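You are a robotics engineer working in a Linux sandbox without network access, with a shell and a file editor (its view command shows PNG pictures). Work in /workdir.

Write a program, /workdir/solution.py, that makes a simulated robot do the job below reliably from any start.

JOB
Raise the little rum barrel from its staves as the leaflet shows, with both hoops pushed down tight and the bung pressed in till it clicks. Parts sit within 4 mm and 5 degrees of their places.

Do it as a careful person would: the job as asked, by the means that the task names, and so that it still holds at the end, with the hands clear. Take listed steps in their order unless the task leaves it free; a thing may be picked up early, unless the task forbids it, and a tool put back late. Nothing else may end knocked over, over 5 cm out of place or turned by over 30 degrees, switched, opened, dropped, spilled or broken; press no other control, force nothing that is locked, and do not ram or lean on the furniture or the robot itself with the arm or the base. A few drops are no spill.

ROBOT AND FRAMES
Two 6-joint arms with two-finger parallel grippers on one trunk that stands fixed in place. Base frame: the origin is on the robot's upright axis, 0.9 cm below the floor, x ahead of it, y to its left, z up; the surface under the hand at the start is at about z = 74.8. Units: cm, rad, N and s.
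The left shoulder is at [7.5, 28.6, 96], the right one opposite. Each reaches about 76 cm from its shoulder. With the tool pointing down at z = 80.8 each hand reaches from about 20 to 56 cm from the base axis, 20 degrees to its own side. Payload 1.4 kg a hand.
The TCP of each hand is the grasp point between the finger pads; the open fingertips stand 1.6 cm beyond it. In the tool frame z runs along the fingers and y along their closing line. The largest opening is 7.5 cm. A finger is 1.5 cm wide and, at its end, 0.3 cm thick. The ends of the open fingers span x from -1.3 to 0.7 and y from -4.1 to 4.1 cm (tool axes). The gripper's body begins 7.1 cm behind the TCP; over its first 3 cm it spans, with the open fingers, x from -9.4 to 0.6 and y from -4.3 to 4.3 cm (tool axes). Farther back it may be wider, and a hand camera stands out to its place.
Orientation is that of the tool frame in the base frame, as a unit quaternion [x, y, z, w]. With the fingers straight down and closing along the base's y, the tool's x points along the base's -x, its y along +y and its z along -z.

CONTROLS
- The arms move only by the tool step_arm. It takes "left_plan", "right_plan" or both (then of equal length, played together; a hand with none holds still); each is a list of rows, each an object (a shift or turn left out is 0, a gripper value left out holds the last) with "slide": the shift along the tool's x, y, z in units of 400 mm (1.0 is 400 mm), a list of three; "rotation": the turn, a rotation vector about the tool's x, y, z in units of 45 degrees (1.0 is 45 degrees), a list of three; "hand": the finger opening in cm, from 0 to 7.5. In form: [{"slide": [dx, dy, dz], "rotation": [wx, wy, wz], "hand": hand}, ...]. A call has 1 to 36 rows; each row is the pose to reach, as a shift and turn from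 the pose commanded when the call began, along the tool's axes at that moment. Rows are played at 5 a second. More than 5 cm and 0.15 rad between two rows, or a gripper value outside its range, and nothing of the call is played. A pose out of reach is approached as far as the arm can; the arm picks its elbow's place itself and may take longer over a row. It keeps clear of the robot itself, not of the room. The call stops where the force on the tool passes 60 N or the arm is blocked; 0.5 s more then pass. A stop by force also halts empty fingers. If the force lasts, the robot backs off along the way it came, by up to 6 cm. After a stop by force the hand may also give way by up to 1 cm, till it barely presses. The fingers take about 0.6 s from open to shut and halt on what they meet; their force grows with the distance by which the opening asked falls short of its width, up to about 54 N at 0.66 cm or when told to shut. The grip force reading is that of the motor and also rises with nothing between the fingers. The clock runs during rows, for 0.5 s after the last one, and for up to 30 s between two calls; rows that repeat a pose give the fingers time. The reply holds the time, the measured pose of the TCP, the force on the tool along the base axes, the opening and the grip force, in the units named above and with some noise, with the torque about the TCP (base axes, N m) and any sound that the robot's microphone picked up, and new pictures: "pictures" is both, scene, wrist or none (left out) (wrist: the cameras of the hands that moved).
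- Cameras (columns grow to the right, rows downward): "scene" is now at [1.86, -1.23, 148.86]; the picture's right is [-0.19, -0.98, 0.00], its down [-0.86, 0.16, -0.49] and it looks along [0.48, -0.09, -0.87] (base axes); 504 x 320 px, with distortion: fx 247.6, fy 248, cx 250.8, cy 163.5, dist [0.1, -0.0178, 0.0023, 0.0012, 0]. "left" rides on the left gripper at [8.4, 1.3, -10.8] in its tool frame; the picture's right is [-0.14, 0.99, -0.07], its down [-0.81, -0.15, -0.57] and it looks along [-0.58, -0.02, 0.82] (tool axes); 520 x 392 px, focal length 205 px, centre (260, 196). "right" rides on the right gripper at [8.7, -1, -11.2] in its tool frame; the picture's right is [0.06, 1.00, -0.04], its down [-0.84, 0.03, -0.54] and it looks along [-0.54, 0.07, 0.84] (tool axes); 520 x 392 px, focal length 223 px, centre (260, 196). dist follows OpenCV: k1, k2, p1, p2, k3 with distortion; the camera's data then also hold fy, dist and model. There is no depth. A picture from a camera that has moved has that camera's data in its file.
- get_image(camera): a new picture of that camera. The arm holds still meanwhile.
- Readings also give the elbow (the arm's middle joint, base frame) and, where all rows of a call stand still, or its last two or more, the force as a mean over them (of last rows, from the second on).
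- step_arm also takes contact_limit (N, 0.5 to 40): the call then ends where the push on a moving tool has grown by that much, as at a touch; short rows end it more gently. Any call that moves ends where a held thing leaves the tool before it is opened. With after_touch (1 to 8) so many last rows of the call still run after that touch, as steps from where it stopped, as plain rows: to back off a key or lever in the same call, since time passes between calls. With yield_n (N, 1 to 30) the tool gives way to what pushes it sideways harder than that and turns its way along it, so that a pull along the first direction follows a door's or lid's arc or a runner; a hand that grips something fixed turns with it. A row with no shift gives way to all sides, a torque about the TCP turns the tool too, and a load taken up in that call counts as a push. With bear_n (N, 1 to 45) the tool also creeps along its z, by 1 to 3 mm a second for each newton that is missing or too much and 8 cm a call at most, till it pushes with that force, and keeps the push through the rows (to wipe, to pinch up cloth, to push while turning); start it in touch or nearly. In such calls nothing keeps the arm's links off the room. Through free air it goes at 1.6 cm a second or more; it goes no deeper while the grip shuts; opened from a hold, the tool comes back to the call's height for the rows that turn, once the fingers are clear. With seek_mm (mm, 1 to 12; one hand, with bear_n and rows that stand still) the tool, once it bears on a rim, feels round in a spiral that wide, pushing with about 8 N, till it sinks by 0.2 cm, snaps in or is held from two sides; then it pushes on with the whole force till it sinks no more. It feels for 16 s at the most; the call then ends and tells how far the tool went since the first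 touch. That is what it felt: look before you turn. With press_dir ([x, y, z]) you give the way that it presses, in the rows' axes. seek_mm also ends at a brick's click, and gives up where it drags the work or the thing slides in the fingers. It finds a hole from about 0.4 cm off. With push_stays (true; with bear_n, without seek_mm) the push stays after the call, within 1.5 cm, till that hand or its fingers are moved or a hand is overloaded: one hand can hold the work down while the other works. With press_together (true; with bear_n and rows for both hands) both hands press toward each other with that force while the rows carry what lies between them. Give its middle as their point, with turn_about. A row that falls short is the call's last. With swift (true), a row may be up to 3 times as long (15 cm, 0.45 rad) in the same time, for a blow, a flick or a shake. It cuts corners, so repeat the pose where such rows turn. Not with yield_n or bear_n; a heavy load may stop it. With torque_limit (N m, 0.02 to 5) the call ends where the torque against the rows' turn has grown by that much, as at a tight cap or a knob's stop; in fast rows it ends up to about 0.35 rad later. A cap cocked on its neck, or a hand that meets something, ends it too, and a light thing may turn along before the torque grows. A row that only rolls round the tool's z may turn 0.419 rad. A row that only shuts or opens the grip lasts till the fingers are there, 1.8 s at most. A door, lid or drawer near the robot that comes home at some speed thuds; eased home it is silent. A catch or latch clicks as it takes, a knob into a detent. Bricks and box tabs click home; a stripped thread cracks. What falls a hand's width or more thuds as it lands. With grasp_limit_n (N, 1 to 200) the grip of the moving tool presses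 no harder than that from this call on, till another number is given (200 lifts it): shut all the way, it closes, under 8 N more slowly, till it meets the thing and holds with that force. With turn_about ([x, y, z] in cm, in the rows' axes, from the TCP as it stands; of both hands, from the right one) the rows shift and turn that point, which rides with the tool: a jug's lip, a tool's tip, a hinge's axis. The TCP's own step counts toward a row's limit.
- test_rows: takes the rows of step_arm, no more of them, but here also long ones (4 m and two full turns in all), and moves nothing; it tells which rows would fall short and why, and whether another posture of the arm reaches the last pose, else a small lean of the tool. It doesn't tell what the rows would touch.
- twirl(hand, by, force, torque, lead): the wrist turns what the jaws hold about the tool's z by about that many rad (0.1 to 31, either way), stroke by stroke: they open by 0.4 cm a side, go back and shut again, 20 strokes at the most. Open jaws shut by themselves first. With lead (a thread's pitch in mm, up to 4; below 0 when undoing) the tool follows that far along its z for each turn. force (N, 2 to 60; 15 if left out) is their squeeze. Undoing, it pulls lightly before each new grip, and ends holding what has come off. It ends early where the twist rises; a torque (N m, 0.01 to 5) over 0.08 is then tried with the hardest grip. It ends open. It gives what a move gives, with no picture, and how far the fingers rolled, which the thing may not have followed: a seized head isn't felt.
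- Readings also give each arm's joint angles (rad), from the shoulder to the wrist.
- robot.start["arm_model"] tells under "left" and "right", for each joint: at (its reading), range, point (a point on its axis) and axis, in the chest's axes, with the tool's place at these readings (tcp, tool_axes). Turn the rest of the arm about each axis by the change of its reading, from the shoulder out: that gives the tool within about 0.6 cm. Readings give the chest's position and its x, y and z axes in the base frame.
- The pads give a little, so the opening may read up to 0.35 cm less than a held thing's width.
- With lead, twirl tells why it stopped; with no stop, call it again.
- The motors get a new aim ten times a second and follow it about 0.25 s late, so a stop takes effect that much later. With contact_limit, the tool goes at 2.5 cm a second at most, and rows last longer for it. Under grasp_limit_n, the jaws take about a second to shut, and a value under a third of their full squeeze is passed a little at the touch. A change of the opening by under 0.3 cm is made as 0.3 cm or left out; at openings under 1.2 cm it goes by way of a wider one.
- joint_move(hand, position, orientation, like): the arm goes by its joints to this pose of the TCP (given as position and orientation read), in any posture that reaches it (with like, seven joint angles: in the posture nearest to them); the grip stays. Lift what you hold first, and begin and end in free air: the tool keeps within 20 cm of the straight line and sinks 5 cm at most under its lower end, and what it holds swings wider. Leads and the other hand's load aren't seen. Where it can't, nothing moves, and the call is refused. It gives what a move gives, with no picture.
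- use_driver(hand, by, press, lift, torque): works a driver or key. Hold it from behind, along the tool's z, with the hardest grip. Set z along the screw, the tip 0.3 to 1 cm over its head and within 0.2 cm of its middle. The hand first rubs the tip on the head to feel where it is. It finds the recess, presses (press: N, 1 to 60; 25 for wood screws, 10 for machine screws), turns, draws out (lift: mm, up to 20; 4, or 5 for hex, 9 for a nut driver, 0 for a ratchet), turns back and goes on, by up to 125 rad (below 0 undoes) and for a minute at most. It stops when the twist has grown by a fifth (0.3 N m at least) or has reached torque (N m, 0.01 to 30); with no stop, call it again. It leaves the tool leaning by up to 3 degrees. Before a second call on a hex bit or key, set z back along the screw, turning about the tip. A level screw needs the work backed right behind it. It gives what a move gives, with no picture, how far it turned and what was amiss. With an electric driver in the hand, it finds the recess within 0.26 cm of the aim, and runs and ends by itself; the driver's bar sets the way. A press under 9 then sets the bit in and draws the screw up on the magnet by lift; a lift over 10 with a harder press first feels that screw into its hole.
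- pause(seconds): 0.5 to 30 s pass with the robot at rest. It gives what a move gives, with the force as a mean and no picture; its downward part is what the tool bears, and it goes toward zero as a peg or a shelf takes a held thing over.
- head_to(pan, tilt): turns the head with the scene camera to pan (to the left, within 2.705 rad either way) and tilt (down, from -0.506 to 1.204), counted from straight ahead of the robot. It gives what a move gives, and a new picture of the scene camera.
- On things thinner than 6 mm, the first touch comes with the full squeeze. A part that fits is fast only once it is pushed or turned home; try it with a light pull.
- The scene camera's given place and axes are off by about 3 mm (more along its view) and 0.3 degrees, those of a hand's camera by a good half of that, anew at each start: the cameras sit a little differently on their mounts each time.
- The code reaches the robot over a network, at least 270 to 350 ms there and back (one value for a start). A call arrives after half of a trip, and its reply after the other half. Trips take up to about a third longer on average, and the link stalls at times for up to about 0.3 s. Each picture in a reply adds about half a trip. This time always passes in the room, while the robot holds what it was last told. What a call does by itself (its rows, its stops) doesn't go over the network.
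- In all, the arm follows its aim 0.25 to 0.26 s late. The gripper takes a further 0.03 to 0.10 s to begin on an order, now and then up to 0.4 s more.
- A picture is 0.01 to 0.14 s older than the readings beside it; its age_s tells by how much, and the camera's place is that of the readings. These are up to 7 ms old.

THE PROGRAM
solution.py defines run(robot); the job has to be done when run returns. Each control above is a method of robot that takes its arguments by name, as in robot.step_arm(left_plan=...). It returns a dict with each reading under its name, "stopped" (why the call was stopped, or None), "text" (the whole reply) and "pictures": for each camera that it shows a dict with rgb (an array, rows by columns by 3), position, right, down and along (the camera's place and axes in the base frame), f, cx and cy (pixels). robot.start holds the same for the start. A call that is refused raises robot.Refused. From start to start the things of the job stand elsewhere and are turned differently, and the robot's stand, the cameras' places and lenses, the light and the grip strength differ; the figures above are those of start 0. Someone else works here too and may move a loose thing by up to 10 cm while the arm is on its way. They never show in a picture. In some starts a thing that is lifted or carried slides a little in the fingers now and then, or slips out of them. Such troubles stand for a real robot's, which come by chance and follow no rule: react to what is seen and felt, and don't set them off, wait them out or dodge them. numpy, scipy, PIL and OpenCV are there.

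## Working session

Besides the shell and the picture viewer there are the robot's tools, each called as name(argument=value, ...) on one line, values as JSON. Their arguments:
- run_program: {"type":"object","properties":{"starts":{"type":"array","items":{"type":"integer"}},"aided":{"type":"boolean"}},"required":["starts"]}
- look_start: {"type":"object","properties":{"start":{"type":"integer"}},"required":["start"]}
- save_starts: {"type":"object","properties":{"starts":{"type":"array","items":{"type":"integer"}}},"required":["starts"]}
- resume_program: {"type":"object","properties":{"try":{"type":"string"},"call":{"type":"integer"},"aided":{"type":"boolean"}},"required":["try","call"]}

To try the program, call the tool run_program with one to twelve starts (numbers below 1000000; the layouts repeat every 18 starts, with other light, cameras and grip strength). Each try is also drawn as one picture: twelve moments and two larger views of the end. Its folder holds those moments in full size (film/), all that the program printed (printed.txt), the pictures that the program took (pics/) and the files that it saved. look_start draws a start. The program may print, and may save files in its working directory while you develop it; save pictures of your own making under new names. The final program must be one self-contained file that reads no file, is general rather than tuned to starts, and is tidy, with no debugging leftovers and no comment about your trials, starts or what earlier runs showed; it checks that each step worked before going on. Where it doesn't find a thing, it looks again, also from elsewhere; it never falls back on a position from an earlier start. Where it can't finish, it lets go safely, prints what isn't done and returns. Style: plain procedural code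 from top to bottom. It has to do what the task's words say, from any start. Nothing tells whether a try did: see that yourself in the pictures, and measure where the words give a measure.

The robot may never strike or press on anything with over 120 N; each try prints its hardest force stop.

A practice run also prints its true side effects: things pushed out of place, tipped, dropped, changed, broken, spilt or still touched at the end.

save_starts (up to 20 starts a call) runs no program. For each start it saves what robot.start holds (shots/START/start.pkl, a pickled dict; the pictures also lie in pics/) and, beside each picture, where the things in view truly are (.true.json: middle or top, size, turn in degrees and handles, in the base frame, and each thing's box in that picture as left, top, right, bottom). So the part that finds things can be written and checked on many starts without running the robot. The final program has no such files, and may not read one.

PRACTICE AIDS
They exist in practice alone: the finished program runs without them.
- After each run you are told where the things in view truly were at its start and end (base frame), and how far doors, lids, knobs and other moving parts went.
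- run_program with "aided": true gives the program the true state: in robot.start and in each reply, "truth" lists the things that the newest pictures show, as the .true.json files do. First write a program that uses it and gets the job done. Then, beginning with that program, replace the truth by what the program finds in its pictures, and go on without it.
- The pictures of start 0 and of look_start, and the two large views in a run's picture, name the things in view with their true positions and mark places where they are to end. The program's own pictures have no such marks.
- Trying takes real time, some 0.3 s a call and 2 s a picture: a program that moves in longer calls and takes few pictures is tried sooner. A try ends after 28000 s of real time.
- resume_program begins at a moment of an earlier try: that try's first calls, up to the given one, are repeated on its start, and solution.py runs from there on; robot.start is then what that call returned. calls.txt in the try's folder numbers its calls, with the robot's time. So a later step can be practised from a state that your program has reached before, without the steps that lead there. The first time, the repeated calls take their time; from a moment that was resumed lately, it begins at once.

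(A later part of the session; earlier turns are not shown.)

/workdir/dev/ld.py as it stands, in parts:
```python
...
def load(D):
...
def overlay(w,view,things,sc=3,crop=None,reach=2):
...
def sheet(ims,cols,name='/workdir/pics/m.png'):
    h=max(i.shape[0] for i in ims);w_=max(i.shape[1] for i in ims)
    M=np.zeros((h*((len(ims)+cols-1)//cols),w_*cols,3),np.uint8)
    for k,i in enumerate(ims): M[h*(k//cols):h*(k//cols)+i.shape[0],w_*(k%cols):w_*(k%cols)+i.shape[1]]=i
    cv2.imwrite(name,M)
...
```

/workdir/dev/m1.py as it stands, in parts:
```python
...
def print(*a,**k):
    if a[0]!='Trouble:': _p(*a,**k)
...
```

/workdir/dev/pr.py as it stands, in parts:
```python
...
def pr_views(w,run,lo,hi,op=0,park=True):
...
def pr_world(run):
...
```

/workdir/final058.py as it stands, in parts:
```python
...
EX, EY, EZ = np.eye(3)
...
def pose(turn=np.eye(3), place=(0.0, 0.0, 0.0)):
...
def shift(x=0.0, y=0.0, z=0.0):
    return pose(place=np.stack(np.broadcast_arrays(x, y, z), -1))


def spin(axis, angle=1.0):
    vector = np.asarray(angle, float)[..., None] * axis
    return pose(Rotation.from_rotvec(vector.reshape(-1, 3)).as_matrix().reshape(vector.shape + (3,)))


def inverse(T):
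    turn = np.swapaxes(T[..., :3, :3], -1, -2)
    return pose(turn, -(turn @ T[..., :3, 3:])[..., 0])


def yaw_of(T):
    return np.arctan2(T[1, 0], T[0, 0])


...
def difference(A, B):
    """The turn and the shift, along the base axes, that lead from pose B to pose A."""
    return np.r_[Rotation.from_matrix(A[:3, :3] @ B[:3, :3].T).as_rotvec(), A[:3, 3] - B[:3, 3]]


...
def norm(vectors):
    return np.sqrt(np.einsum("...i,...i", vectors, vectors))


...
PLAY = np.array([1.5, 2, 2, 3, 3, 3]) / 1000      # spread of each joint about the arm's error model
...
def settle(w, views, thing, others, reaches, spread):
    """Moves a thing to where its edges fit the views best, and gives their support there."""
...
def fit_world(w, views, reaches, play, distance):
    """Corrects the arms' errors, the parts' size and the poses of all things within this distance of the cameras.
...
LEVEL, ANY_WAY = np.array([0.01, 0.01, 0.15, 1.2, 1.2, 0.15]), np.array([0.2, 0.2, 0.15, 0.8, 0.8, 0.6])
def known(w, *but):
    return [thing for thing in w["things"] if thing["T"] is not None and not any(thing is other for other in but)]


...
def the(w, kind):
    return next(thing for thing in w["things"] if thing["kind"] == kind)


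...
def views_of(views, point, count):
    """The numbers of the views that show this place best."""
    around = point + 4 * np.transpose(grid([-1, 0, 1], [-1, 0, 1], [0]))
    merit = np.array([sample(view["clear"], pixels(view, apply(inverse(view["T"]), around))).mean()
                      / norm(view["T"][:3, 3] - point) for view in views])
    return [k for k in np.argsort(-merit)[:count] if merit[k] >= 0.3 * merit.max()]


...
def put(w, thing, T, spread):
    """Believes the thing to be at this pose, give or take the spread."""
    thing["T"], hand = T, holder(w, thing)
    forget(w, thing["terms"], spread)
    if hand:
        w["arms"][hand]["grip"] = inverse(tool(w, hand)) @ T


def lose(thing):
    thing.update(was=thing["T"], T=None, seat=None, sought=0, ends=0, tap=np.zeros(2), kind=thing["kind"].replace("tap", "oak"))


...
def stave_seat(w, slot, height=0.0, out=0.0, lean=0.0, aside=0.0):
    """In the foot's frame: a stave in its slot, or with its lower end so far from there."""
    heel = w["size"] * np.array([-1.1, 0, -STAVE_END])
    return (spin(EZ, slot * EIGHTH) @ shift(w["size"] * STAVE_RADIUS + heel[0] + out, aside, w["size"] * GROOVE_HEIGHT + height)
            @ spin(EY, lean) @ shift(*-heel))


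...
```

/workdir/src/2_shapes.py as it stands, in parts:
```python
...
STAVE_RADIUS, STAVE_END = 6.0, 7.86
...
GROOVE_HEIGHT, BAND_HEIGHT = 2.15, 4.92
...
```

```bash
cd /workdir && cat > /tmp/last.py <<'E'
import glob,cv2,numpy as np,sys
ims=[]
for d in sorted(glob.glob('/workdir/runs/%s_start*'%sys.argv[1])):
    F=sorted(glob.glob(d+'/pics/*t.png'),key=lambda f:int(f.split('/')[-1].split('_')[0]))
    for f in F[-2:]:
        im=cv2.resize(cv2.imread(f),None,fx=.5,fy=.5,interpolation=cv2.INTER_AREA); cv2.putText(im,d[-3:]+' '+f.split('/')[-1][:-4],(3,15),0,.5,(0,255,255),2); ims.append(im)
while len(ims)%6: ims.append(0*ims[0])
cv2.imwrite('/workdir/pics/m.png',np.vstack([np.hstack(ims[k:k+6]) for k in range(0,len(ims),6)]))
E
python /tmp/last.py 059; cat dev/pv.py; cat dev/cr.py; cat dev/tr.py
```

```text
"""pv.py run cols scale from to [step] [hand] : sheet of the program's own pictures"""
import sys,glob,cv2,numpy as np
D=glob.glob('/workdir/runs/0%s_start%s'%tuple(sys.argv[1].split('_')))[0]
cols,sc=int(sys.argv[2]),float(sys.argv[3])
fs=sorted(glob.glob(D+'/pics/*t.png'),key=lambda f:int(f.split('/')[-1].split('_')[0]))
num=lambda f:int(f.split('/')[-1].split('_')[0])
if ',' in sys.argv[4]:
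    want=[int(x) for x in sys.argv[4].split(',') if x]; fs=[min(fs,key=lambda f:abs(num(f)-k)) for k in want]
else:
    fs=[f for f in fs if int(sys.argv[4])<=num(f)<=int(sys.argv[5]) and (len(sys.argv)<8 or '_'+sys.argv[7] in f.split('/')[-1])][::int(sys.argv[6]) if len(sys.argv)>6 else 1]
ims=[]
for f in fs:
    im=cv2.resize(cv2.imread(f),None,fx=sc,fy=sc,interpolation=cv2.INTER_AREA if sc<1 else cv2.INTER_CUBIC)
    cv2.putText(im,f.split('/')[-1][:-4],(3,14),0,0.5,(0,255,255),1); ims.append(im)
h,w=ims[0].shape[:2]; M=np.zeros((h*((len(ims)+cols-1)//cols),w*cols,3),np.uint8)
for k,i in enumerate(ims): M[h*(k//cols):h*(k//cols+1),w*(k%cols):w*(k%cols+1)]=i
cv2.imwrite('/workdir/pics/m.png',M); print(len(ims),M.shape)
"""cr.py size_cm px cols run:x,y,z:from:to[:step] ... : crops round a place, by the cameras' read poses"""
import sys,glob,json,cv2,numpy as np
cm,px,C=float(sys.argv[1]),int(sys.argv[2]),int(sys.argv[3]); ims=[]
num=lambda f:int(f.split('/')[-1].split('_')[0])
for a in sys.argv[4:]:
    run,p,lo,hi,*st=a.split(':'); p=np.array(p.split(','),float); got=[]
    for f in sorted(glob.glob('/workdir/runs/0%s_start%s/pics/*t.json'%tuple(run.split('_'))),key=num):
        if not int(lo)<=num(f)<=int(hi): continue
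        J=json.load(open(f)); c=np.array([J['right'],J['down'],J['along']])@(p-J['position'])
        u,v=c[:2]/c[2]*J['f']+[260,196]
        if c[2]<3 or c[2]>42 or not(10<u<510 and 10<v<380) or (v>230 and 130<u<400): continue
        n=int(cm*J['f']/c[2]); im=cv2.resize(cv2.getRectSubPix(cv2.imread(f[:-4]+'png'),(n,n),(u,v)),(px,px),interpolation=cv2.INTER_CUBIC)
        im=(255*(im/255.)**0.8).astype(np.uint8); cv2.putText(im,run[3:]+' '+f.split('/')[-1][:-5],(1,10),0,0.38,(0,0,255),1); got.append(im)
    ims+=got[::int(st[0]) if st else 1]
M=np.zeros((px*((len(ims)+C-1)//C),px*C,3),np.uint8)
for k,i in enumerate(ims): M[px*(k//C):px*(k//C+1),px*(k%C):px*(k%C+1)]=i
cv2.imwrite('/workdir/pics/m.png',M); print(len(ims))
"""tr.py run from to [hand]: read fingertip place and tool z at each picture"""
import sys,glob,json,pickle,numpy as np
from scipy.spatial.transform import Rotation as R
run=sys.argv[1]; st=pickle.load(open('/workdir/shots/%s/start.pkl'%run.split('_')[1],'rb'))
def cam(p):
    T=np.eye(4); T[:3,:3]=np.array([p['right'],p['down'],p['along']]).T; T[:3,3]=p['position']; return T
M={}
for h in('left','right'):
    T=np.eye(4); T[:3,:3]=R.from_quat(st[h+'_orientation']).as_matrix(); T[:3,3]=st[h+'_position']; M[h]=np.linalg.inv(cam(st['pictures'][h]))@T
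num=lambda f:int(f.split('/')[-1].split('_')[0]); out=[]
zmax=float(sys.argv[5]) if len(sys.argv)>5 else 999
for f in sorted(glob.glob('/workdir/runs/0%s_start%s/pics/*t.json'%tuple(run.split('_'))),key=num):
    h=f[:-5].split('_')[-1]
    if not int(sys.argv[2])<=num(f)<=int(sys.argv[3]) or len(sys.argv)>4 and h[0] not in sys.argv[4]: continue
    T=cam(json.load(open(f)))@M[h]; p=T[:3,3]+1.6*T[:3,2]
    if p[2]<zmax: out.append('%d%s %.1f,%.1f,%.1f(%.1f,%.1f,%.1f)'%(num(f),h[0],*p,*T[:3,2]))
print(' | '.join(out))
```

View /workdir/pics/m.png

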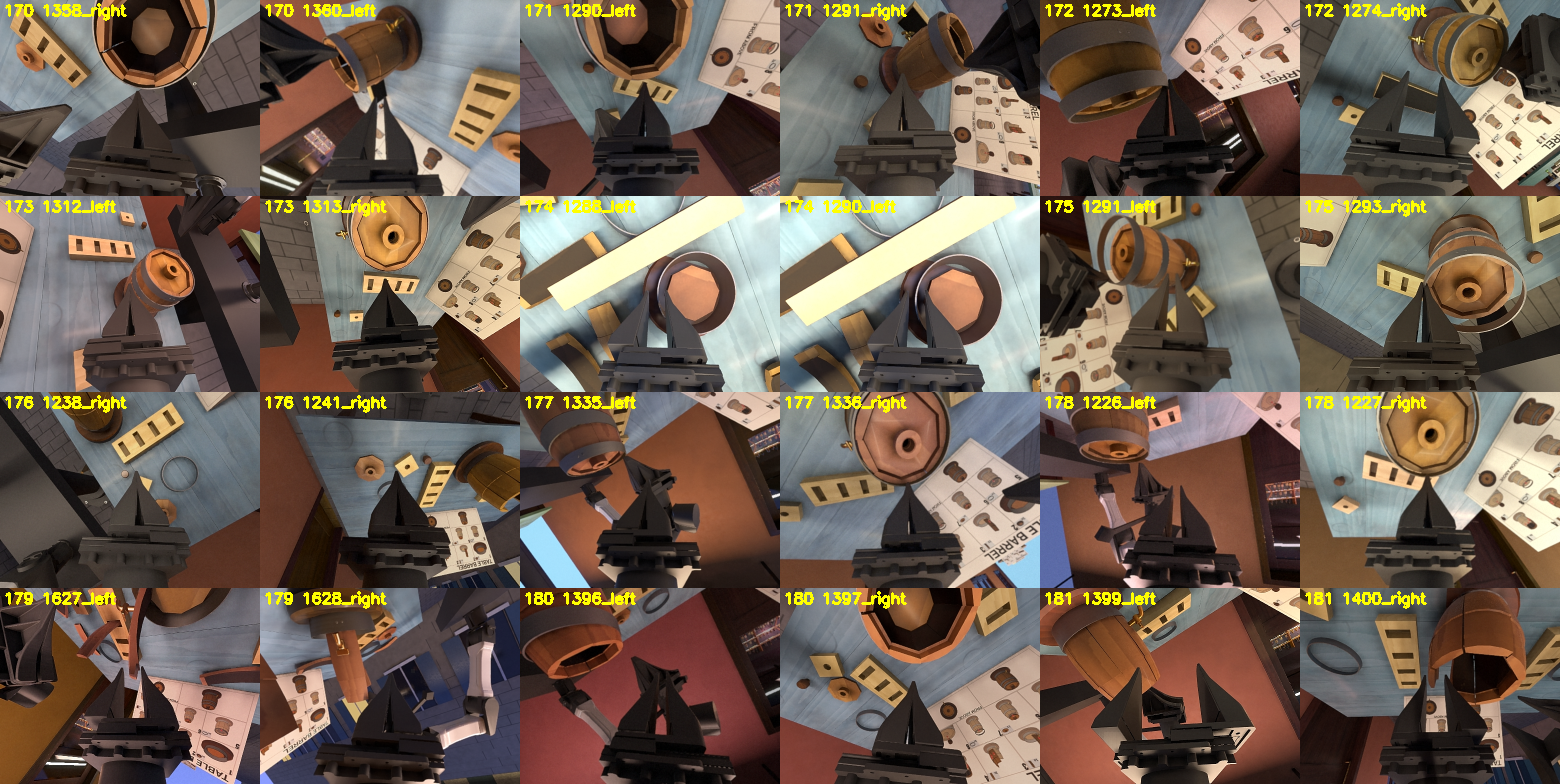

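save_starts(starts=[174,176,179,181])

```text
shots/174: start.pkl, pics/000_scene.true.json, pics/000_right.true.json, pics/000_left.true.json
shots/176: start.pkl, pics/000_scene.true.json, pics/000_right.true.json, pics/000_left.true.json
shots/179: start.pkl, pics/000_scene.true.json, pics/000_right.true.json, pics/000_left.true.json
shots/181: start.pkl, pics/000_scene.true.json, pics/000_right.true.json, pics/000_left.true.json
```

```bash
cd /workdir && python dev/cr.py 22 190 8 59_179:40.5,-5,80:420:900:3
```

```text
38
```

View /workdir/pics/m.png

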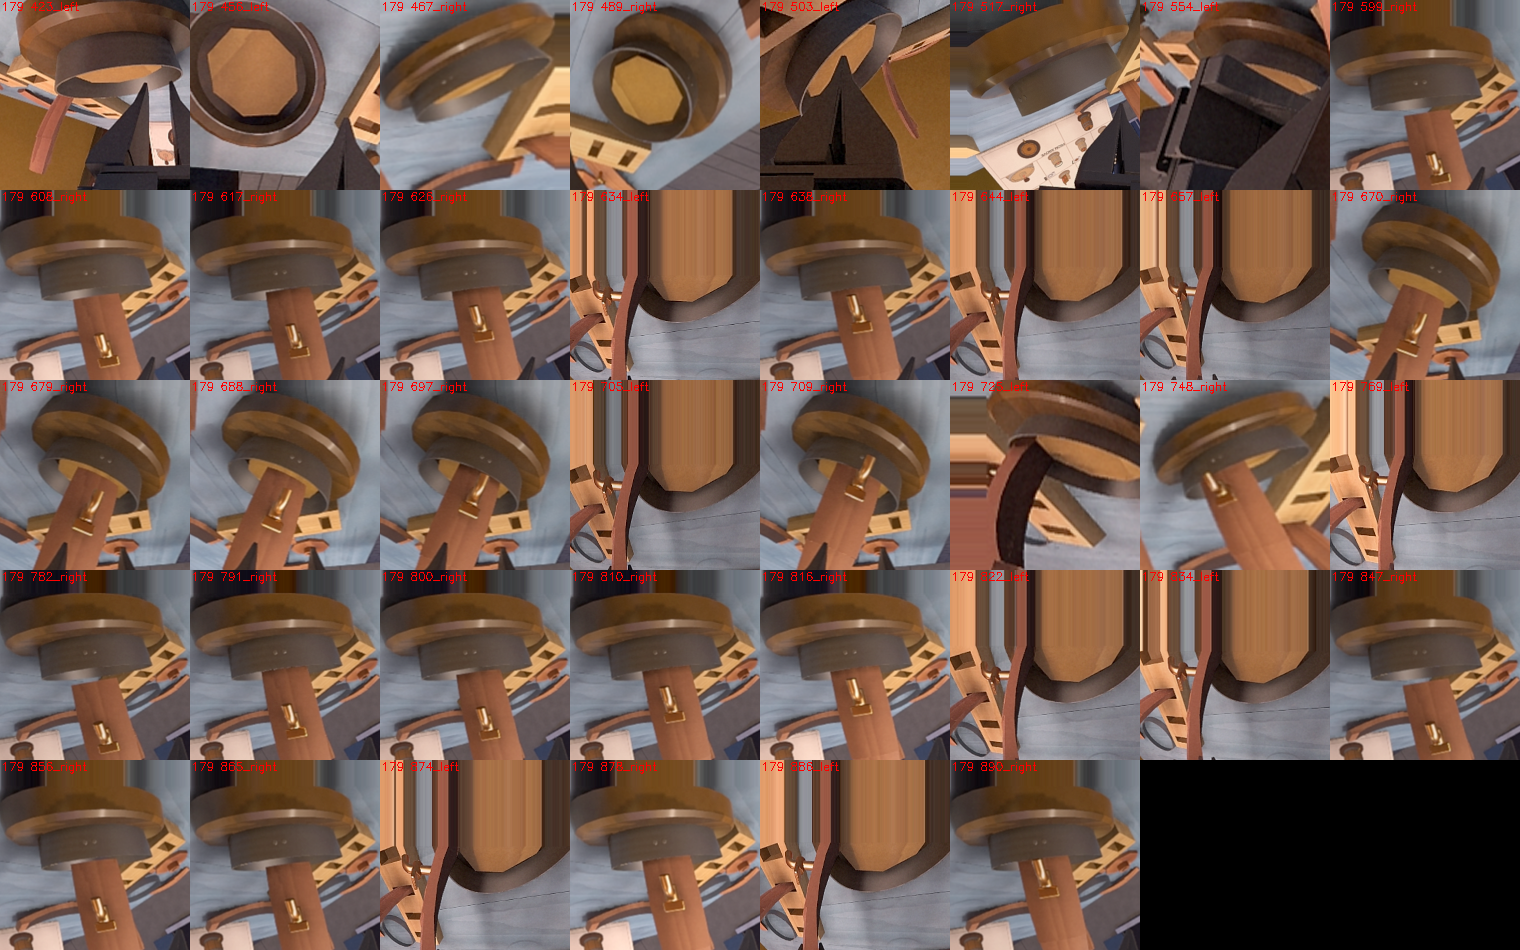

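```bash
cd /workdir && cat > /tmp/g1.py <<'E'
exec(open('/workdir/dev/pr.py').read())
r=sys.argv[1]
J=json.load(open('/workdir/shots/%s/pics/000_scene.true.json'%r[3:]))
for t in (J if isinstance(J,list) else J.get('things',J)):
    if t['name'] in ('barrel foot','wide hoop','tap stave','leaflet'): print({k:v for k,v in t.items() if k!='box'})
w,V=pr_world(r); print(w['size'],w['table'],GROOVE_HEIGHT,BAND_HEIGHT,STAVE_END,[(t['kind'][:4],t['T'][:3,3].round(1).tolist(),int(100*t['support'])) for t in known(w)])
E
python /tmp/g1.py 59_179 > /tmp/o1 & python /tmp/g1.py 59_174 >/tmp/o2; wait; cat /tmp/o1 /tmp/o2; grep -n -A12 'def foot' src/2_shapes.py; grep -n '"foot"' src/2_shapes.py; cat src/5_fitting.py
```

```text
{'name': 'barrel foot', 'centre': [52.3, -7.1, 76.5], 'size': [17.9, 17.9, 5.5], 'yaw': 5.0, 'tilt': 0, 'foot_top_z': [73.7, 79.2]}
{'name': 'tap stave', 'centre': [33.4, 23.1, 76.8], 'size': [5.4, 6.3, 17.1], 'yaw': 57.0, 'tilt': 90, 'foot_top_z': [73.6, 80.0]}
{'name': 'wide hoop', 'centre': [52.6, 35.1, 74.6], 'size': [14.4, 14.4, 1.9], 'yaw': -71.0, 'tilt': 0, 'foot_top_z': [73.7, 75.6]}
1.0874872943278788 74.02569797115291 2.15 4.92 7.86 [('foot', [52.3, -7.6, 74.3], 88), ('leaf', [71.4, -4.0, 74.6], 0), ('stav', [44.4, 12.7, 75.9], 96), ('stav', [47.3, -22.2, 75.9], 81), ('head', [33.6, -10.4, 74.1], 92), ('oak ', [31.8, -42.9, 74.7], 94), ('oak ', [50.9, 21.9, 74.7], 92), ('tap ', [33.6, 22.8, 76.0], 87), ('oak ', [51.9, 13.7, 83.5], 81), ('oak ', [63.6, 10.1, 74.7], 98), ('oak ', [42.8, -21.9, 83.5], 81), ('oak ', [57.6, -17.9, 77.1], 78), ('oak ', [30.4, -17.3, 75.3], 85), ('bung', [36.3, -34.9, 75.3], 94), ('wide', [52.8, 34.7, 74.1], 83), ('smal', [57.5, -36.6, 74.0], 77), ('bung', [31.3, -27.2, 74.1], 92)]
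{'name': 'barrel foot', 'centre': [51.2, -8.7, 77.3], 'size': [15.5, 15.5, 4.8], 'yaw': -99.0, 'tilt': 0, 'foot_top_z': [74.9, 79.7]}
{'name': 'tap stave', 'centre': [67.8, 13.7, 77.6], 'size': [4.7, 5.5, 14.8], 'yaw': -4.0, 'tilt': 90, 'foot_top_z': [74.8, 80.4]}
{'name': 'wide hoop', 'centre': [67.3, 32.7, 75.7], 'size': [12.5, 12.5, 1.7], 'yaw': -108.0, 'tilt': 0, 'foot_top_z': [74.9, 76.6]}
0.9427164981001778 75.01459431059914 2.15 4.92 7.86 [('foot', [51.1, -9.0, 75.0], 90), ('leaf', [71.7, -15.4, 75.1], 0), ('stav', [44.6, -24.6, 76.4], 90), ('stav', [53.6, 10.7, 78.4], 81), ('head', [33.9, -1.7, 75.0], 95), ('oak ', [30.7, -17.0, 75.4], 97), ('oak ', [50.5, 26.9, 75.4], 96), ('oak ', [63.2, -14.2, 75.4], 96), ('oak ', [58.1, -31.7, 75.3], 92), ('oak ', [42.9, -32.1, 75.4], 93), ('oak ', [39.5, 20.5, 75.4], 93), ('oak ', [57.7, 1.2, 77.0], 92), ('tap ', [67.7, 13.4, 76.5], 89), ('bung', [26.7, -37.0, 77.6], 86), ('wide', [67.3, 32.5, 74.8], 82), ('smal', [42.3, -42.7, 74.8], 76), ('bung', [22.6, -30.6, 74.9], 94)]
106:    "foot": solid([lathe([(0, 0), (8.2, 0), (8.2, 1.77), (7.82, GROOVE_HEIGHT), (5.72, GROOVE_HEIGHT), (6.29, BAND_HEIGHT),
120:WEIGHTS = {"oak stave": 0.5, "tap stave": 0.6, "foot": 4.5, "wide hoop": 0.7, "small hoop": 0.55,


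# ---------------------------------------------------------------- fitting shapes to the edges in pictures

def cut_at_lens(quads):
    """Draws the corners that lie behind the camera along their edges to just before it."""
    before, after = np.roll(quads, 1, 1), np.roll(quads, -1, 1)
    run = np.where(before[..., 2:] > after[..., 2:], before, after) - quads
    return quads + run * np.clip((1.1 - quads[..., 2:]) / np.maximum(run[..., 2:], 1e-6), 0, 1)


def turned_faces(view, shape, T, size):
    """A body's faces that are turned to the camera: their outlines in the picture, planes and paints."""
    T = inverse(view["T"]) @ T
    quads, normal = apply(T, size * shape["quads"].reshape(-1, 3)).reshape(-1, 4, 3), shape["normal"] @ T[:3, :3].T
    reach = dot(normal, quads[:, 0] + quads[:, 2]) / 2
    quads = cut_at_lens(quads) if quads[..., 2].min() < 1 else quads
    front = (reach < 0) & (quads[..., 2].min(1) > 1)
    return pixels(view, quads[front]), normal[front] / reach[front, None], shape["paint"][front]


def faces_in_view(w, view, things, more=None):
    faces = [turned_faces(view, SHAPES[thing["kind"]], thing["T"], w["size"]) for thing in things]
    return [np.concatenate(column) for column in zip(more or view["other hand"], *faces)]


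def first_hits(view, faces, spots):
    """Depth and paint of the nearest face behind each spot of the picture."""
    depth, seen = np.full(len(spots), np.inf), np.full(len(spots), TABLE)
    low, high = faces[0].min(1).astype(np.float32), faces[0].max(1).astype(np.float32)
    near = np.flatnonzero(((low < spots.max(0, initial=0)) & (high > spots.min(0, initial=9999))).all(1))
    u, v = spots.astype(np.float32).T[..., None]
    spot, face = np.nonzero((u > low[near, 0]) & (u < high[near, 0]) & (v > low[near, 1]) & (v < high[near, 1]))
    outline, plane, paint = (column[near[face]] for column in faces)
    x, y = (outline - spots[spot, None]).T
    inside = np.flatnonzero((x * np.roll(y, -1, 0) <= y * np.roll(x, -1, 0) + 1e-6).all(0))
    distance = 1 / dot(plane[inside], rays(view, spots[spot[inside]]))
    order = np.argsort(-distance)
    depth[spot[inside][order]], seen[spot[inside][order]] = distance[order], paint[inside][order]
    return depth, seen


def edge_matches(w, view, faces, thing, reach):
    """For the points of a thing's edges that the view should show: the picture's edges within reach across them."""
    shape, T = SHAPES[thing["kind"]], inverse(view["T"]) @ thing["T"]
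    points = apply(T, w["size"] * shape["edge"])
    facing = dot((shape["normal"] @ T[:3, :3].T)[shape["edge faces"]], points) < 0
    spots = pixels(view, points)
    keep = np.flatnonzero(((facing[0] != facing[1]) | (facing[0] & shape["crease"])) & (points[:, 2] > 2)
                          & (sample(view["clear"], spots) > 0))
    if len(keep) < 4:
        return None
    along = unit(pixels(view, points[keep] + 0.01 * shape["edge way"][keep] @ T[:3, :3].T) - spots[keep])
    points, spots, across = points[keep], spots[keep], along @ [[0, 1], [-1, 0]]
    depth, paint = (column.reshape(2, -1)
                    for column in first_hits(view, faces, np.r_[spots - 0.3 * across, spots + 0.3 * across]))
    keep = (depth.max(0) > points[:, 2] - 0.25) & (paint < BRASS).all(0)
    if keep.sum() < 4:
        return None
    points, spots, along, across, paint = points[keep], spots[keep], along[keep], across[keep], paint[:, keep]
    sight, eye = points @ view["T"][:3, :3].T, view["T"][:3, 3]
    behind = eye + sight * (w["table"] - eye[2]) / np.minimum(sight[:, 2:], -0.01)
    before_room = (paint == TABLE).any(0) & (inside_table(w, behind) < 0)
    steps = np.arange(-reach - 1.5, reach + 1.6, 0.5)
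    line = spots[:, None] + steps[:, None] * across[:, None]
    colour = sum(sample(view["smooth"], line + side * along[:, None]) for side in (-1.2, 0, 1.2)) / 3
    sharp = norm(colour[:, 2:] - colour[:, :-2])
    tone = tones(colour) * CONTRAST
    jump = tone[:, 4:] - tone[:, :-4]
    palette = PALETTE * CONTRAST
    plain = before_room | (paint[0] == paint[1]) | (paint == STEEL).any(0) & (paint != OAK).all(0)
    due = unit(palette[paint[1]] - palette[paint[0]])
    agree = np.where(plain[:, None], 0.6, np.clip(0.4 + dot(unit(jump), due[:, None]), 0, 1))
    before, here, after = sharp[:, :-2], sharp[:, 1:-1], sharp[:, 2:]
    quality = dot(jump, jump) / (dot(jump, jump) + 0.2 ** 2) * agree * (here > before) * (here >= after)
    quality *= sample(view["clear"], line[:, 2:-2])
    offset = steps[2:-2] + 0.25 * (after - before) / np.maximum(2 * here - before - after, abs(after - before) + 1e-6)
    best = np.argsort(-quality, 1)[:, :4]
    pull = np.c_[across, -dot(across, points[:, :2]) / points[:, 2]] * (view["f"] / points[:, 2:]) @ view["T"][:3, :3].T
    lever = apply(view["T"], points) - thing["T"][:3, 3]
    return {"offset": np.take_along_axis(offset, best, 1), "quality": np.take_along_axis(quality, best, 1),
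            "by thing": np.c_[np.cross(lever, pull), pull], "by size": dot(lever, pull),
            "by camera": -np.c_[np.cross(sight, pull), pull], "plain": plain,
            "spots": spots,  # DEV
            "trust": np.full(len(points), 1 / (2 + len(points) / 25))}


def joined(matches):
    return {name: np.concatenate([match[name] for match in matches]) for name in matches[0]}


def best_change(found, slope, stiffness, drift, reach):
    """The change that lays the edge points on the picture's edges, its covariance, and how well each point fits."""
    change = np.zeros(len(drift))
    for blur in np.geomspace(reach / 2.5, max(reach / 6, 0.5), 5):
        miss = found["offset"] - (slope @ change)[:, None]
        chance = found["quality"] * np.exp(-0.5 * (miss / blur / 1.3) ** 2)
        share = chance / (chance.sum(1, keepdims=True) + 0.15) * found["trust"][:, None] / blur ** 2
        doubt = np.linalg.inv(slope.T * share.sum(1) @ slope + stiffness)
        change += doubt @ (slope.T @ dot(share, miss) - stiffness @ (drift + change))
    return change, doubt, chance.max(1)


def support(plain, fits):
    """The share of a thing's edges that the pictures show where they should be; faint edges count less."""
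    weight = np.where(plain, 0.25, 1.0)
    return dot(weight, np.minimum(fits / 0.4, 1)) / (weight.sum() + 2)


def settle(w, views, thing, others, reaches, spread):
    """Moves a thing to where its edges fit the views best, and gives their support there."""
    first, share, thing["shown"] = thing["T"], 0.0, 0
    rest = [faces_in_view(w, view, others) for view in views]
    for reach in reaches:
        matches = [edge_matches(w, view, faces_in_view(w, view, [thing], faces), thing, reach)
                   for view, faces in zip(views, rest)]
        if not any(matches):
            return 0.0
        found = joined([match for match in matches if match])
        change, _, fits = best_change(found, found["by thing"], np.diag(spread ** -2), difference(thing["T"], first), reach)
        thing["T"], thing["shown"], share = nudged(thing["T"], change), len(fits), support(found["plain"], fits)
    return share


def holder(w, thing):
    return next((hand for hand in HANDS if w["arms"][hand]["held"] is thing), None)


def thing_slopes(w, thing, count):
    """How a thing's pose changes with the world's terms; those of a held thing are its pose in the hand."""
    slopes, hand = np.zeros((6, count)), holder(w, thing)
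    slopes[:, thing["terms"]] = np.eye(6)
    if hand:
        terms = error_terms(w, hand, w["arms"][hand]["read"], w["arms"][hand]["way"])
        slopes[:, thing["terms"]] = np.kron(np.eye(2), tool(w, hand)[:3, :3])
        slopes[:, ARM_TERMS[hand]] = jacobian(hand, joints(w, hand), thing["T"][:3, 3]) @ terms
    return slopes


def fit_world(w, views, reaches, play, distance):
    """Corrects the arms' errors, the parts' size and the poses of all things within this distance of the cameras.

    Each thing is left with the number of its edge points in view and with their support.
    For the foot, those of all the parts that sit on it count too."""
    own = len(w["doubt"])
    count = own + 6 * len(views)
    stiffness = np.diag(np.r_[np.zeros(own), np.tile(play, len(views)) ** -2])
    stiffness[:own, :own] = np.linalg.inv(w["doubt"])
    drift, barrel = np.zeros(count), [thing["terms"][0] for thing in known(w) if thing["seat"] is not None]
    for reach in reaches:
        matches, slopes, moves = [], [], np.zeros((len(views), 6, count))
        for number, view in enumerate(views):
            moves[number][:, ARM_TERMS[view["hand"]]], moves[number][:, own + 6 * number + np.arange(6)] = camera_slopes(w, view)
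            near = [thing for thing in known(w) if thing["kind"] != "leaflet" and in_sight(view, thing, distance)]
            faces = faces_in_view(w, view, near)
            for thing in near:
                match = edge_matches(w, view, faces, thing, reach)
                if match:
                    matches.append(match | {"owner": np.full(len(match["trust"]), thing["terms"][0])})
                    slopes.append(match["by camera"] @ moves[number] + match["by thing"] @ thing_slopes(w, thing, count))
                    slopes[-1][:, SIZE_TERM] = match["by size"]
        for thing in w["things"]:
            thing["shown"], thing["support"] = 0, 0.0
        if not matches:
            return
        found = joined(matches)
        change, doubt, fits = best_change(found, np.concatenate(slopes), stiffness, drift, reach)
        drift += change
        w["doubt"] = (doubt + doubt.T)[:own, :own] / 2
        w["size"] *= 1 + change[SIZE_TERM]
        for view, move in zip(views, moves):
            view["T"] = nudged(view["T"], move @ change)
        for hand, arm in w["arms"].items():
            arm["errors"] += change[ARM_TERMS[hand]]
            if arm["held"]:
                arm["grip"] = nudged(arm["grip"], change[arm["held"]["terms"]])
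        for thing in known(w):
            its = np.isin(found["owner"], barrel if thing["seat"] == "foot" else thing["terms"][0])
            thing["T"] = nudged(thing["T"], change[thing["terms"]])
            thing["shown"], thing["support"] = its.sum(), support(found["plain"][its], fits[its])
        carry_along(w)


def in_sight(view, thing, distance):
    middle, radius = apply(inverse(view["T"]), thing["T"][:3, 3]), SHAPES[thing["kind"]]["radius"]
    return norm(middle) < distance and (abs(middle[:2]) < middle[2] * view["centre"] / view["f"] + 1.5 * radius).all()
```

```bash
cd /workdir && python dev/tr.py 59_179 594 730 l; python dev/tr.py 59_179 860 900 l; python dev/tr.py 59_179 1560 1630 l; python dev/cr.py 16 190 8 59_179:41,-8,81:622:660 59_179:41,-8,81:1600:1630; sed -n 100,112p src/2_shapes.py
```

```text
598l 46.1,-6.8,94.9(0.2,-0.5,-0.8) | 601l 45.7,-6.9,94.0(0.2,-0.5,-0.8) | 604l 45.4,-7.0,94.3(0.2,-0.5,-0.8) | 607l 45.7,-7.1,94.4(0.2,-0.5,-0.8) | 610l 45.7,-7.0,94.1(0.2,-0.5,-0.8) | 613l 45.8,-6.3,93.4(0.2,-0.5,-0.8) | 616l 45.8,-6.3,93.6(0.2,-0.5,-0.8) | 619l 45.9,-6.4,93.6(0.2,-0.5,-0.8) | 622l 45.3,-6.3,91.9(0.2,-0.5,-0.8) | 625l 45.1,-6.5,91.9(0.2,-0.5,-0.8) | 628l 45.1,-6.5,92.0(0.2,-0.5,-0.8) | 631l 45.1,-6.5,92.1(0.2,-0.5,-0.8) | 634l 44.8,-6.6,91.4(0.2,-0.5,-0.8) | 637l 44.7,-6.5,91.1(0.2,-0.5,-0.8) | 640l 44.7,-6.4,90.6(0.2,-0.5,-0.8) | 644l 43.9,-4.5,93.2(0.2,-0.5,-0.8) | 655l 44.0,-3.5,94.5(0.2,-0.5,-0.8) | 657l 44.6,-5.1,91.7(0.2,-0.5,-0.8) | 659l 45.1,-6.0,90.2(0.2,-0.5,-0.8) | 661l 45.1,-6.1,90.3(0.2,-0.5,-0.8) | 664l 45.5,-5.7,95.7(0.2,-0.5,-0.8) | 669l 46.0,-6.7,94.9(0.2,-0.5,-0.8) | 672l 45.4,-6.9,93.8(0.2,-0.5,-0.8) | 675l 45.4,-7.3,94.2(0.2,-0.5,-0.8) | 678l 45.6,-7.3,94.2(0.2,-0.5,-0.8) | 681l 45.7,-6.6,93.4(0.2,-0.5,-0.9) | 684l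 46.0,-6.4,93.5(0.2,-0.5,-0.8) | 687l 46.0,-6.5,93.6(0.2,-0.5,-0.8) | 690l 45.7,-6.5,93.6(0.2,-0.5,-0.9) | 693l 45.2,-6.5,92.2(0.2,-0.5,-0.8) | 696l 45.2,-6.5,92.2(0.2,-0.5,-0.8) | 699l 45.2,-6.5,92.2(0.2,-0.5,-0.8) | 702l 45.1,-6.6,92.2(0.2,-0.5,-0.8) | 705l 44.8,-6.7,91.3(0.2,-0.5,-0.8) | 708l 44.7,-6.5,90.6(0.2,-0.5,-0.8) | 712l 43.8,-4.7,93.2(0.2,-0.5,-0.8) | 722l 36.2,27.7,96.3(0.3,-0.5,-0.8) | 725l 28.1,38.0,96.3(0.1,-0.1,-1.0) | 728l 43.2,10.2,101.9(0.7,0.3,-0.6)
861l 45.4,-6.6,93.4(0.2,-0.5,-0.8) | 864l 45.9,-6.1,93.9(0.2,-0.5,-0.8) | 867l 45.8,-6.3,93.9(0.2,-0.5,-0.8) | 870l 45.7,-6.4,93.7(0.2,-0.5,-0.8) | 874l 44.8,-6.5,92.0(0.2,-0.5,-0.8) | 877l 45.0,-6.4,92.0(0.2,-0.5,-0.8) | 880l 45.3,-6.3,92.4(0.2,-0.5,-0.8) | 883l 45.2,-6.3,92.2(0.2,-0.5,-0.8) | 886l 44.8,-6.5,91.1(0.2,-0.5,-0.8) | 889l 44.6,-6.4,90.5(0.2,-0.5,-0.8) | 893l 44.0,-4.2,93.0(0.2,-0.5,-0.8)
1567l 44.0,-3.6,94.3(0.2,-0.5,-0.8) | 1569l 44.7,-4.9,91.8(0.2,-0.5,-0.8) | 1571l 45.1,-6.1,90.1(0.2,-0.5,-0.8) | 1573l 45.2,-6.2,90.3(0.2,-0.5,-0.8) | 1576l 45.6,-5.6,95.9(0.2,-0.5,-0.8) | 1581l 45.8,-6.9,94.9(0.2,-0.5,-0.8) | 1584l 45.4,-7.0,93.9(0.2,-0.5,-0.8) | 1587l 45.5,-7.0,94.0(0.2,-0.5,-0.8) | 1590l 45.7,-7.1,94.6(0.2,-0.5,-0.8) | 1593l 45.7,-7.1,94.0(0.2,-0.5,-0.8) | 1596l 45.8,-6.3,93.2(0.2,-0.5,-0.8) | 1599l 45.7,-6.2,93.4(0.2,-0.5,-0.8) | 1602l 45.8,-6.3,93.9(0.2,-0.5,-0.8) | 1605l 46.0,-6.4,94.4(0.2,-0.5,-0.8) | 1608l 45.0,-6.4,92.1(0.2,-0.5,-0.8) | 1611l 45.1,-6.5,92.1(0.2,-0.5,-0.8) | 1614l 45.1,-6.4,92.1(0.2,-0.5,-0.8) | 1617l 45.0,-6.3,92.1(0.2,-0.5,-0.8) | 1620l 44.8,-6.5,91.2(0.2,-0.5,-0.8) | 1623l 44.5,-6.4,90.6(0.2,-0.5,-0.8) | 1627l 43.8,-4.3,93.2(0.2,-0.5,-0.8)
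37

SHAPES = {
    "oak stave": solid([stave()]),
    "tap stave": solid([stave(), placed(shift(1.7, 0, -3.2), block(2.8, 0.8, 0.8, BRASS)),
                        placed(shift(2.05, 0, -2.5), block(1.1, 1.3, 2.7, BRASS)),
                        placed(shift(3.45, 0, -3.7), block(1.2, 0.8, 1.7, BRASS))]),
    "foot": solid([lathe([(0, 0), (8.2, 0), (8.2, 1.77), (7.82, GROOVE_HEIGHT), (5.72, GROOVE_HEIGHT), (6.29, BAND_HEIGHT),
                          (6.1, BAND_HEIGHT), (5.55, GROOVE_HEIGHT), (4.2, GROOVE_HEIGHT)],
                         [WALNUT] * 4 + [STEEL] * 3 + [WALNUT]),
                   lathe([(4.23, GROOVE_HEIGHT), (4.23, 3.33), (0, 3.33)], OAK, 8)]),
    "wide hoop": solid([hoop(*HOOPS["wide hoop"])]),
    "small hoop": solid([hoop(*HOOPS["small hoop"])]),
    "head": solid([lathe([(1, 0), (4.49, 0), (4.48, 0.78), (1, 0.78)], OAK, 8),
```

View /workdir/pics/m.png

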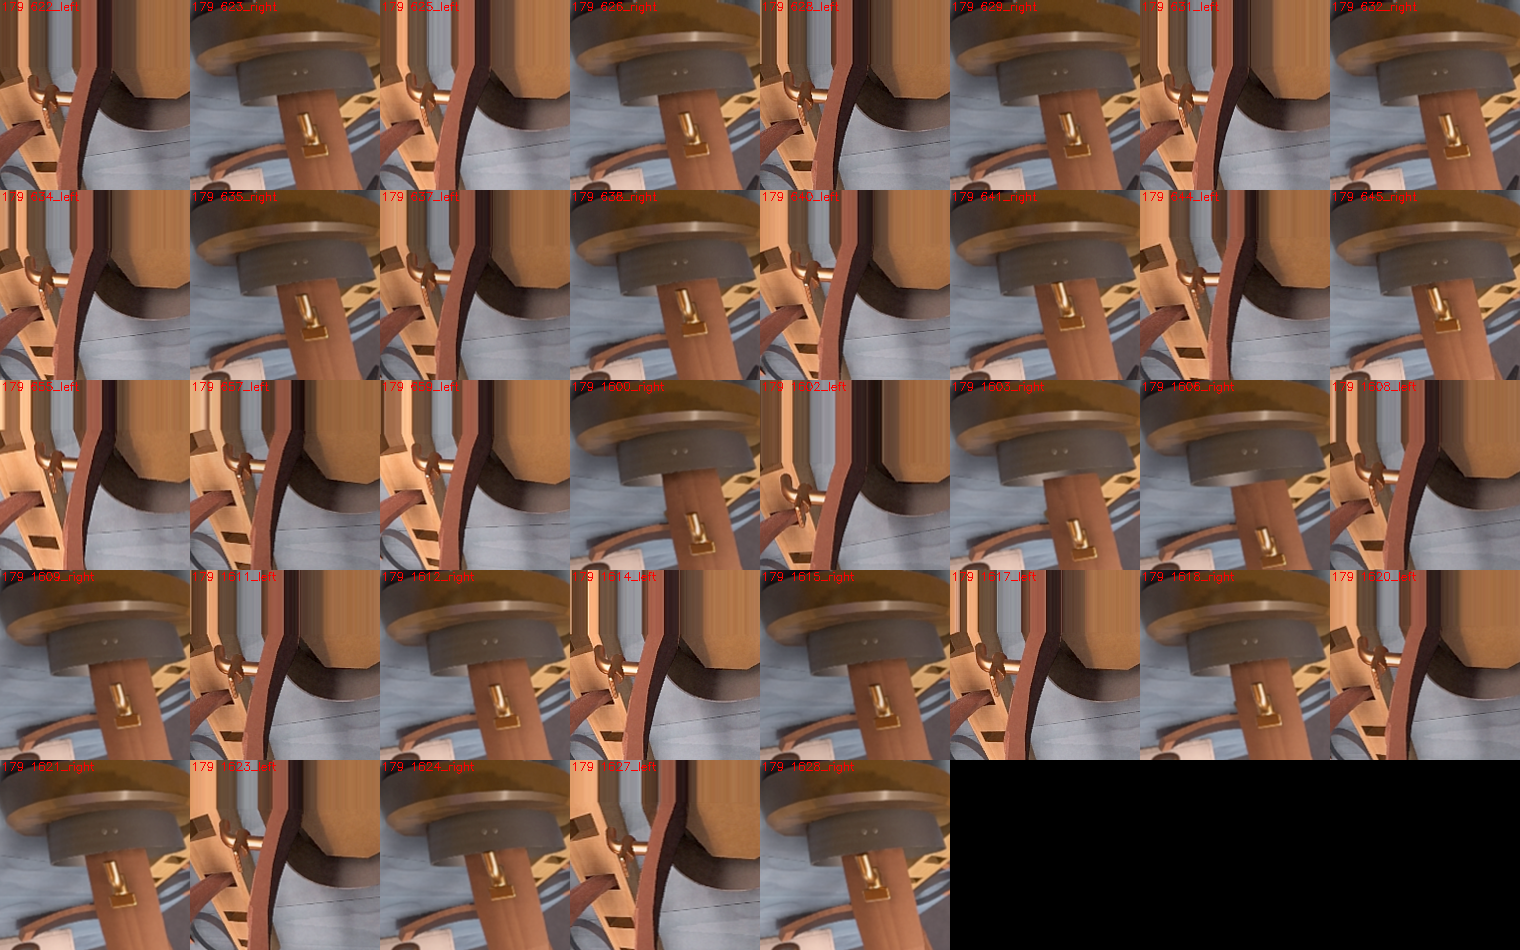

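```bash
cd /workdir && cat > /tmp/g2.py <<'E'
exec(open('/workdir/dev/pr.py').read())
r='59_179'
w,_=pr_world(r)
foot,tap=the(w,'foot'),the(w,'tap stave')
for t in known(w):
    if t['kind']=='head' or t['kind']=='oak stave' and (norm(t['T'][:2,3]-[30.4,-17.3])<1 or norm(t['T'][:2,3]-[57.6,-17.9])<1): lose(t)
V=pr_views(w,r,715,765)
F=shift(40.3,-3.3,w['table'])@spin(EZ,np.radians(-29-90)); sp=[.02]*3+[.5]*3
put(w,foot,F,sp); foot['seat']='foot'
w0=w
for h in (0,1.6):
    w=copy.deepcopy(w0); foot,tap=the(w,'foot'),the(w,'tap stave'); VV=copy.deepcopy(V)
    put(w,tap,F@stave_seat(w,0,h),sp)
    fit_world(w,VV,(8,6,4,2,2),PLAY,60)
    print(h,len(V),foot['T'][:3,3],foot['T'][:3,2],foot['support'],tap['T'][:3,3],tap['support'],difference(inverse(foot['T']@stave_seat(w,0))@tap['T'],pose())*[57,57,57,1,1,1],w['size'])
    if h==0: ims=[overlay(w,VV[k],[foot,tap],2,(F[:3,3]+7*EZ,(380,380))) for k in views_of(VV,F[:3,3],4)]
    else: ims+=[overlay(w,VV[k],[foot,tap],2,(F[:3,3]+7*EZ,(380,380))) for k in views_of(VV,F[:3,3],4)]
sheet(ims,4)
E
python /tmp/g2.py
```

```text
0 14 [39.9  -3.44 73.73] [0.04 0.   1.  ] 0.29005022053237256 [36.52 -9.22 85.14] 0.14113814473978098 [ 1.71  0.75  0.57  0.42 -0.61  0.36] 1.0873328980101042
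1.6 14 [39.89 -3.44 73.73] [ 0.04 -0.    1.  ] 0.2893593032278255 [36.94 -9.   86.33] 0.13555747296880807 [ 2.58  0.29  0.04  0.01 -0.38  1.59] 1.087361213072574
```

View /workdir/pics/m.png

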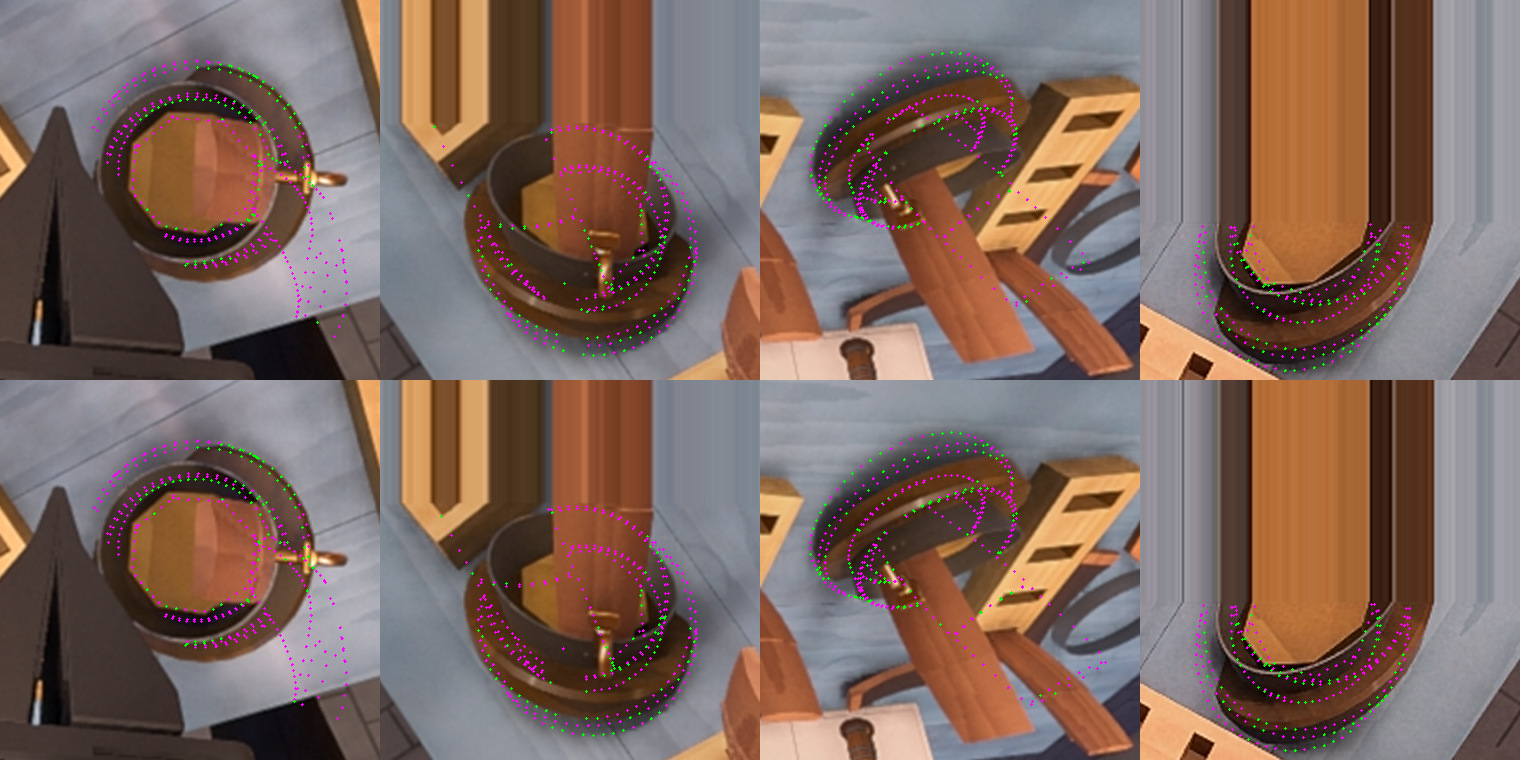

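```bash
cd /workdir && cat > /tmp/g2.py <<'E'
exec(open('/workdir/dev/pr.py').read())
r='59_179'
w,_=pr_world(r)
foot,tap=the(w,'foot'),the(w,'tap stave')
for t in known(w):
    if t['kind']=='head' or t['kind']=='oak stave' and (norm(t['T'][:2,3]-[30.4,-17.3])<1 or norm(t['T'][:2,3]-[57.6,-17.9])<1): lose(t)
V=pr_views(w,r,715,765)
foot['T']=tap['T']=None
fit_world(w,V,(8,4,2),PLAY,60)
R=[]
for h in (0,0.8,1.6):
  for yaw in (-81,-70,-92):
    g={'kind':'foot','T':shift(40.3,-3.3,w['table']+h)@spin(EZ,np.radians(yaw))}
    s=settle(w,V,g,known(w),(10,6,4,2),ANY_WAY)
    t={'kind':'tap stave','T':g['T']@stave_seat(w,0)}
    s2=settle(w,V,t,known(w)+[g],(10,6,4,2),ANY_WAY); s=settle(w,V,g,known(w)+[t],(4,2),ANY_WAY)
    print(h,yaw,g['T'][:3,3],g['T'][:3,2],np.degrees(yaw_of(g['T'])).round(),round(s,2),t['T'][:3,3],round(s2,2),difference(inverse(g['T']@stave_seat(w,0))@t['T'],pose())*[57,57,57,1,1,1]); R.append((s+s2,g,t))
_,g,t=max(R,key=lambda a:a[0])
sheet([overlay(w,V[k],[g,t],2,(g['T'][:3,3]+4*EZ,(380,380))) for k in views_of(V,g['T'][:3,3],8)],4)
E
python /tmp/g2.py
```

```text
0 -81 [39.24 -3.69 74.57] [0.41 0.14 0.9 ] -74.0 0.75 [44.08 -8.56 84.73] 0.19 [ 7.9   5.46 -2.95 -0.29 -1.24 -0.4 ]
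0 -70 [39.25 -3.69 74.57] [0.4  0.14 0.9 ] -72.0 0.75 [45.47 -8.18 84.12] 0.18 [ 1.64  2.33 10.74 -0.28 -0.01 -0.34]
0 -92 [39.24 -3.7  74.56] [0.41 0.14 0.9 ] -90.0 0.7 [42.95 -9.   85.66] 0.29 [ 5.41 -0.14 12.95  0.37 -0.77 -0.08]
0.8 -81 [39.26 -3.65 74.41] [0.39 0.11 0.92] -78.0 0.55 [ 43.55 -10.15  84.82] 0.2 [-0.62  0.05 -3.27  1.01 -1.42 -0.38]
0.8 -70 [39.24 -3.69 74.56] [0.4  0.14 0.9 ] -72.0 0.73 [45.12 -9.15 84.42] 0.16 [ 4.38  2.79  3.48  0.51 -0.73 -0.33]
0.8 -92 [39.28 -3.62 74.34] [0.35 0.07 0.94] -88.0 0.46 [ 42.22 -10.36  85.14] 0.24 [ 5.    0.18 -4.5   0.97 -1.05 -0.23]
1.6 -81 [39.33 -3.57 74.25] [0.28 0.01 0.96] -83.0 0.41 [ 42.53 -10.    85.15] 0.22 [ 0.66 -2.46 -0.19 -0.03 -0.78  0.42]
1.6 -70 [39.32 -3.56 74.25] [0.27 0.01 0.96] -70.0 0.38 [43.58 -8.92 85.16] 0.23 [-2.77  1.09 23.24 -0.99 -0.85  0.71]
1.6 -92 [39.33 -3.58 74.25] [0.27 0.01 0.96] -91.0 0.4 [42.16 -9.99 85.1 ] 0.25 [ 4.54 -6.58  5.52  0.04 -0.16  0.24]
```

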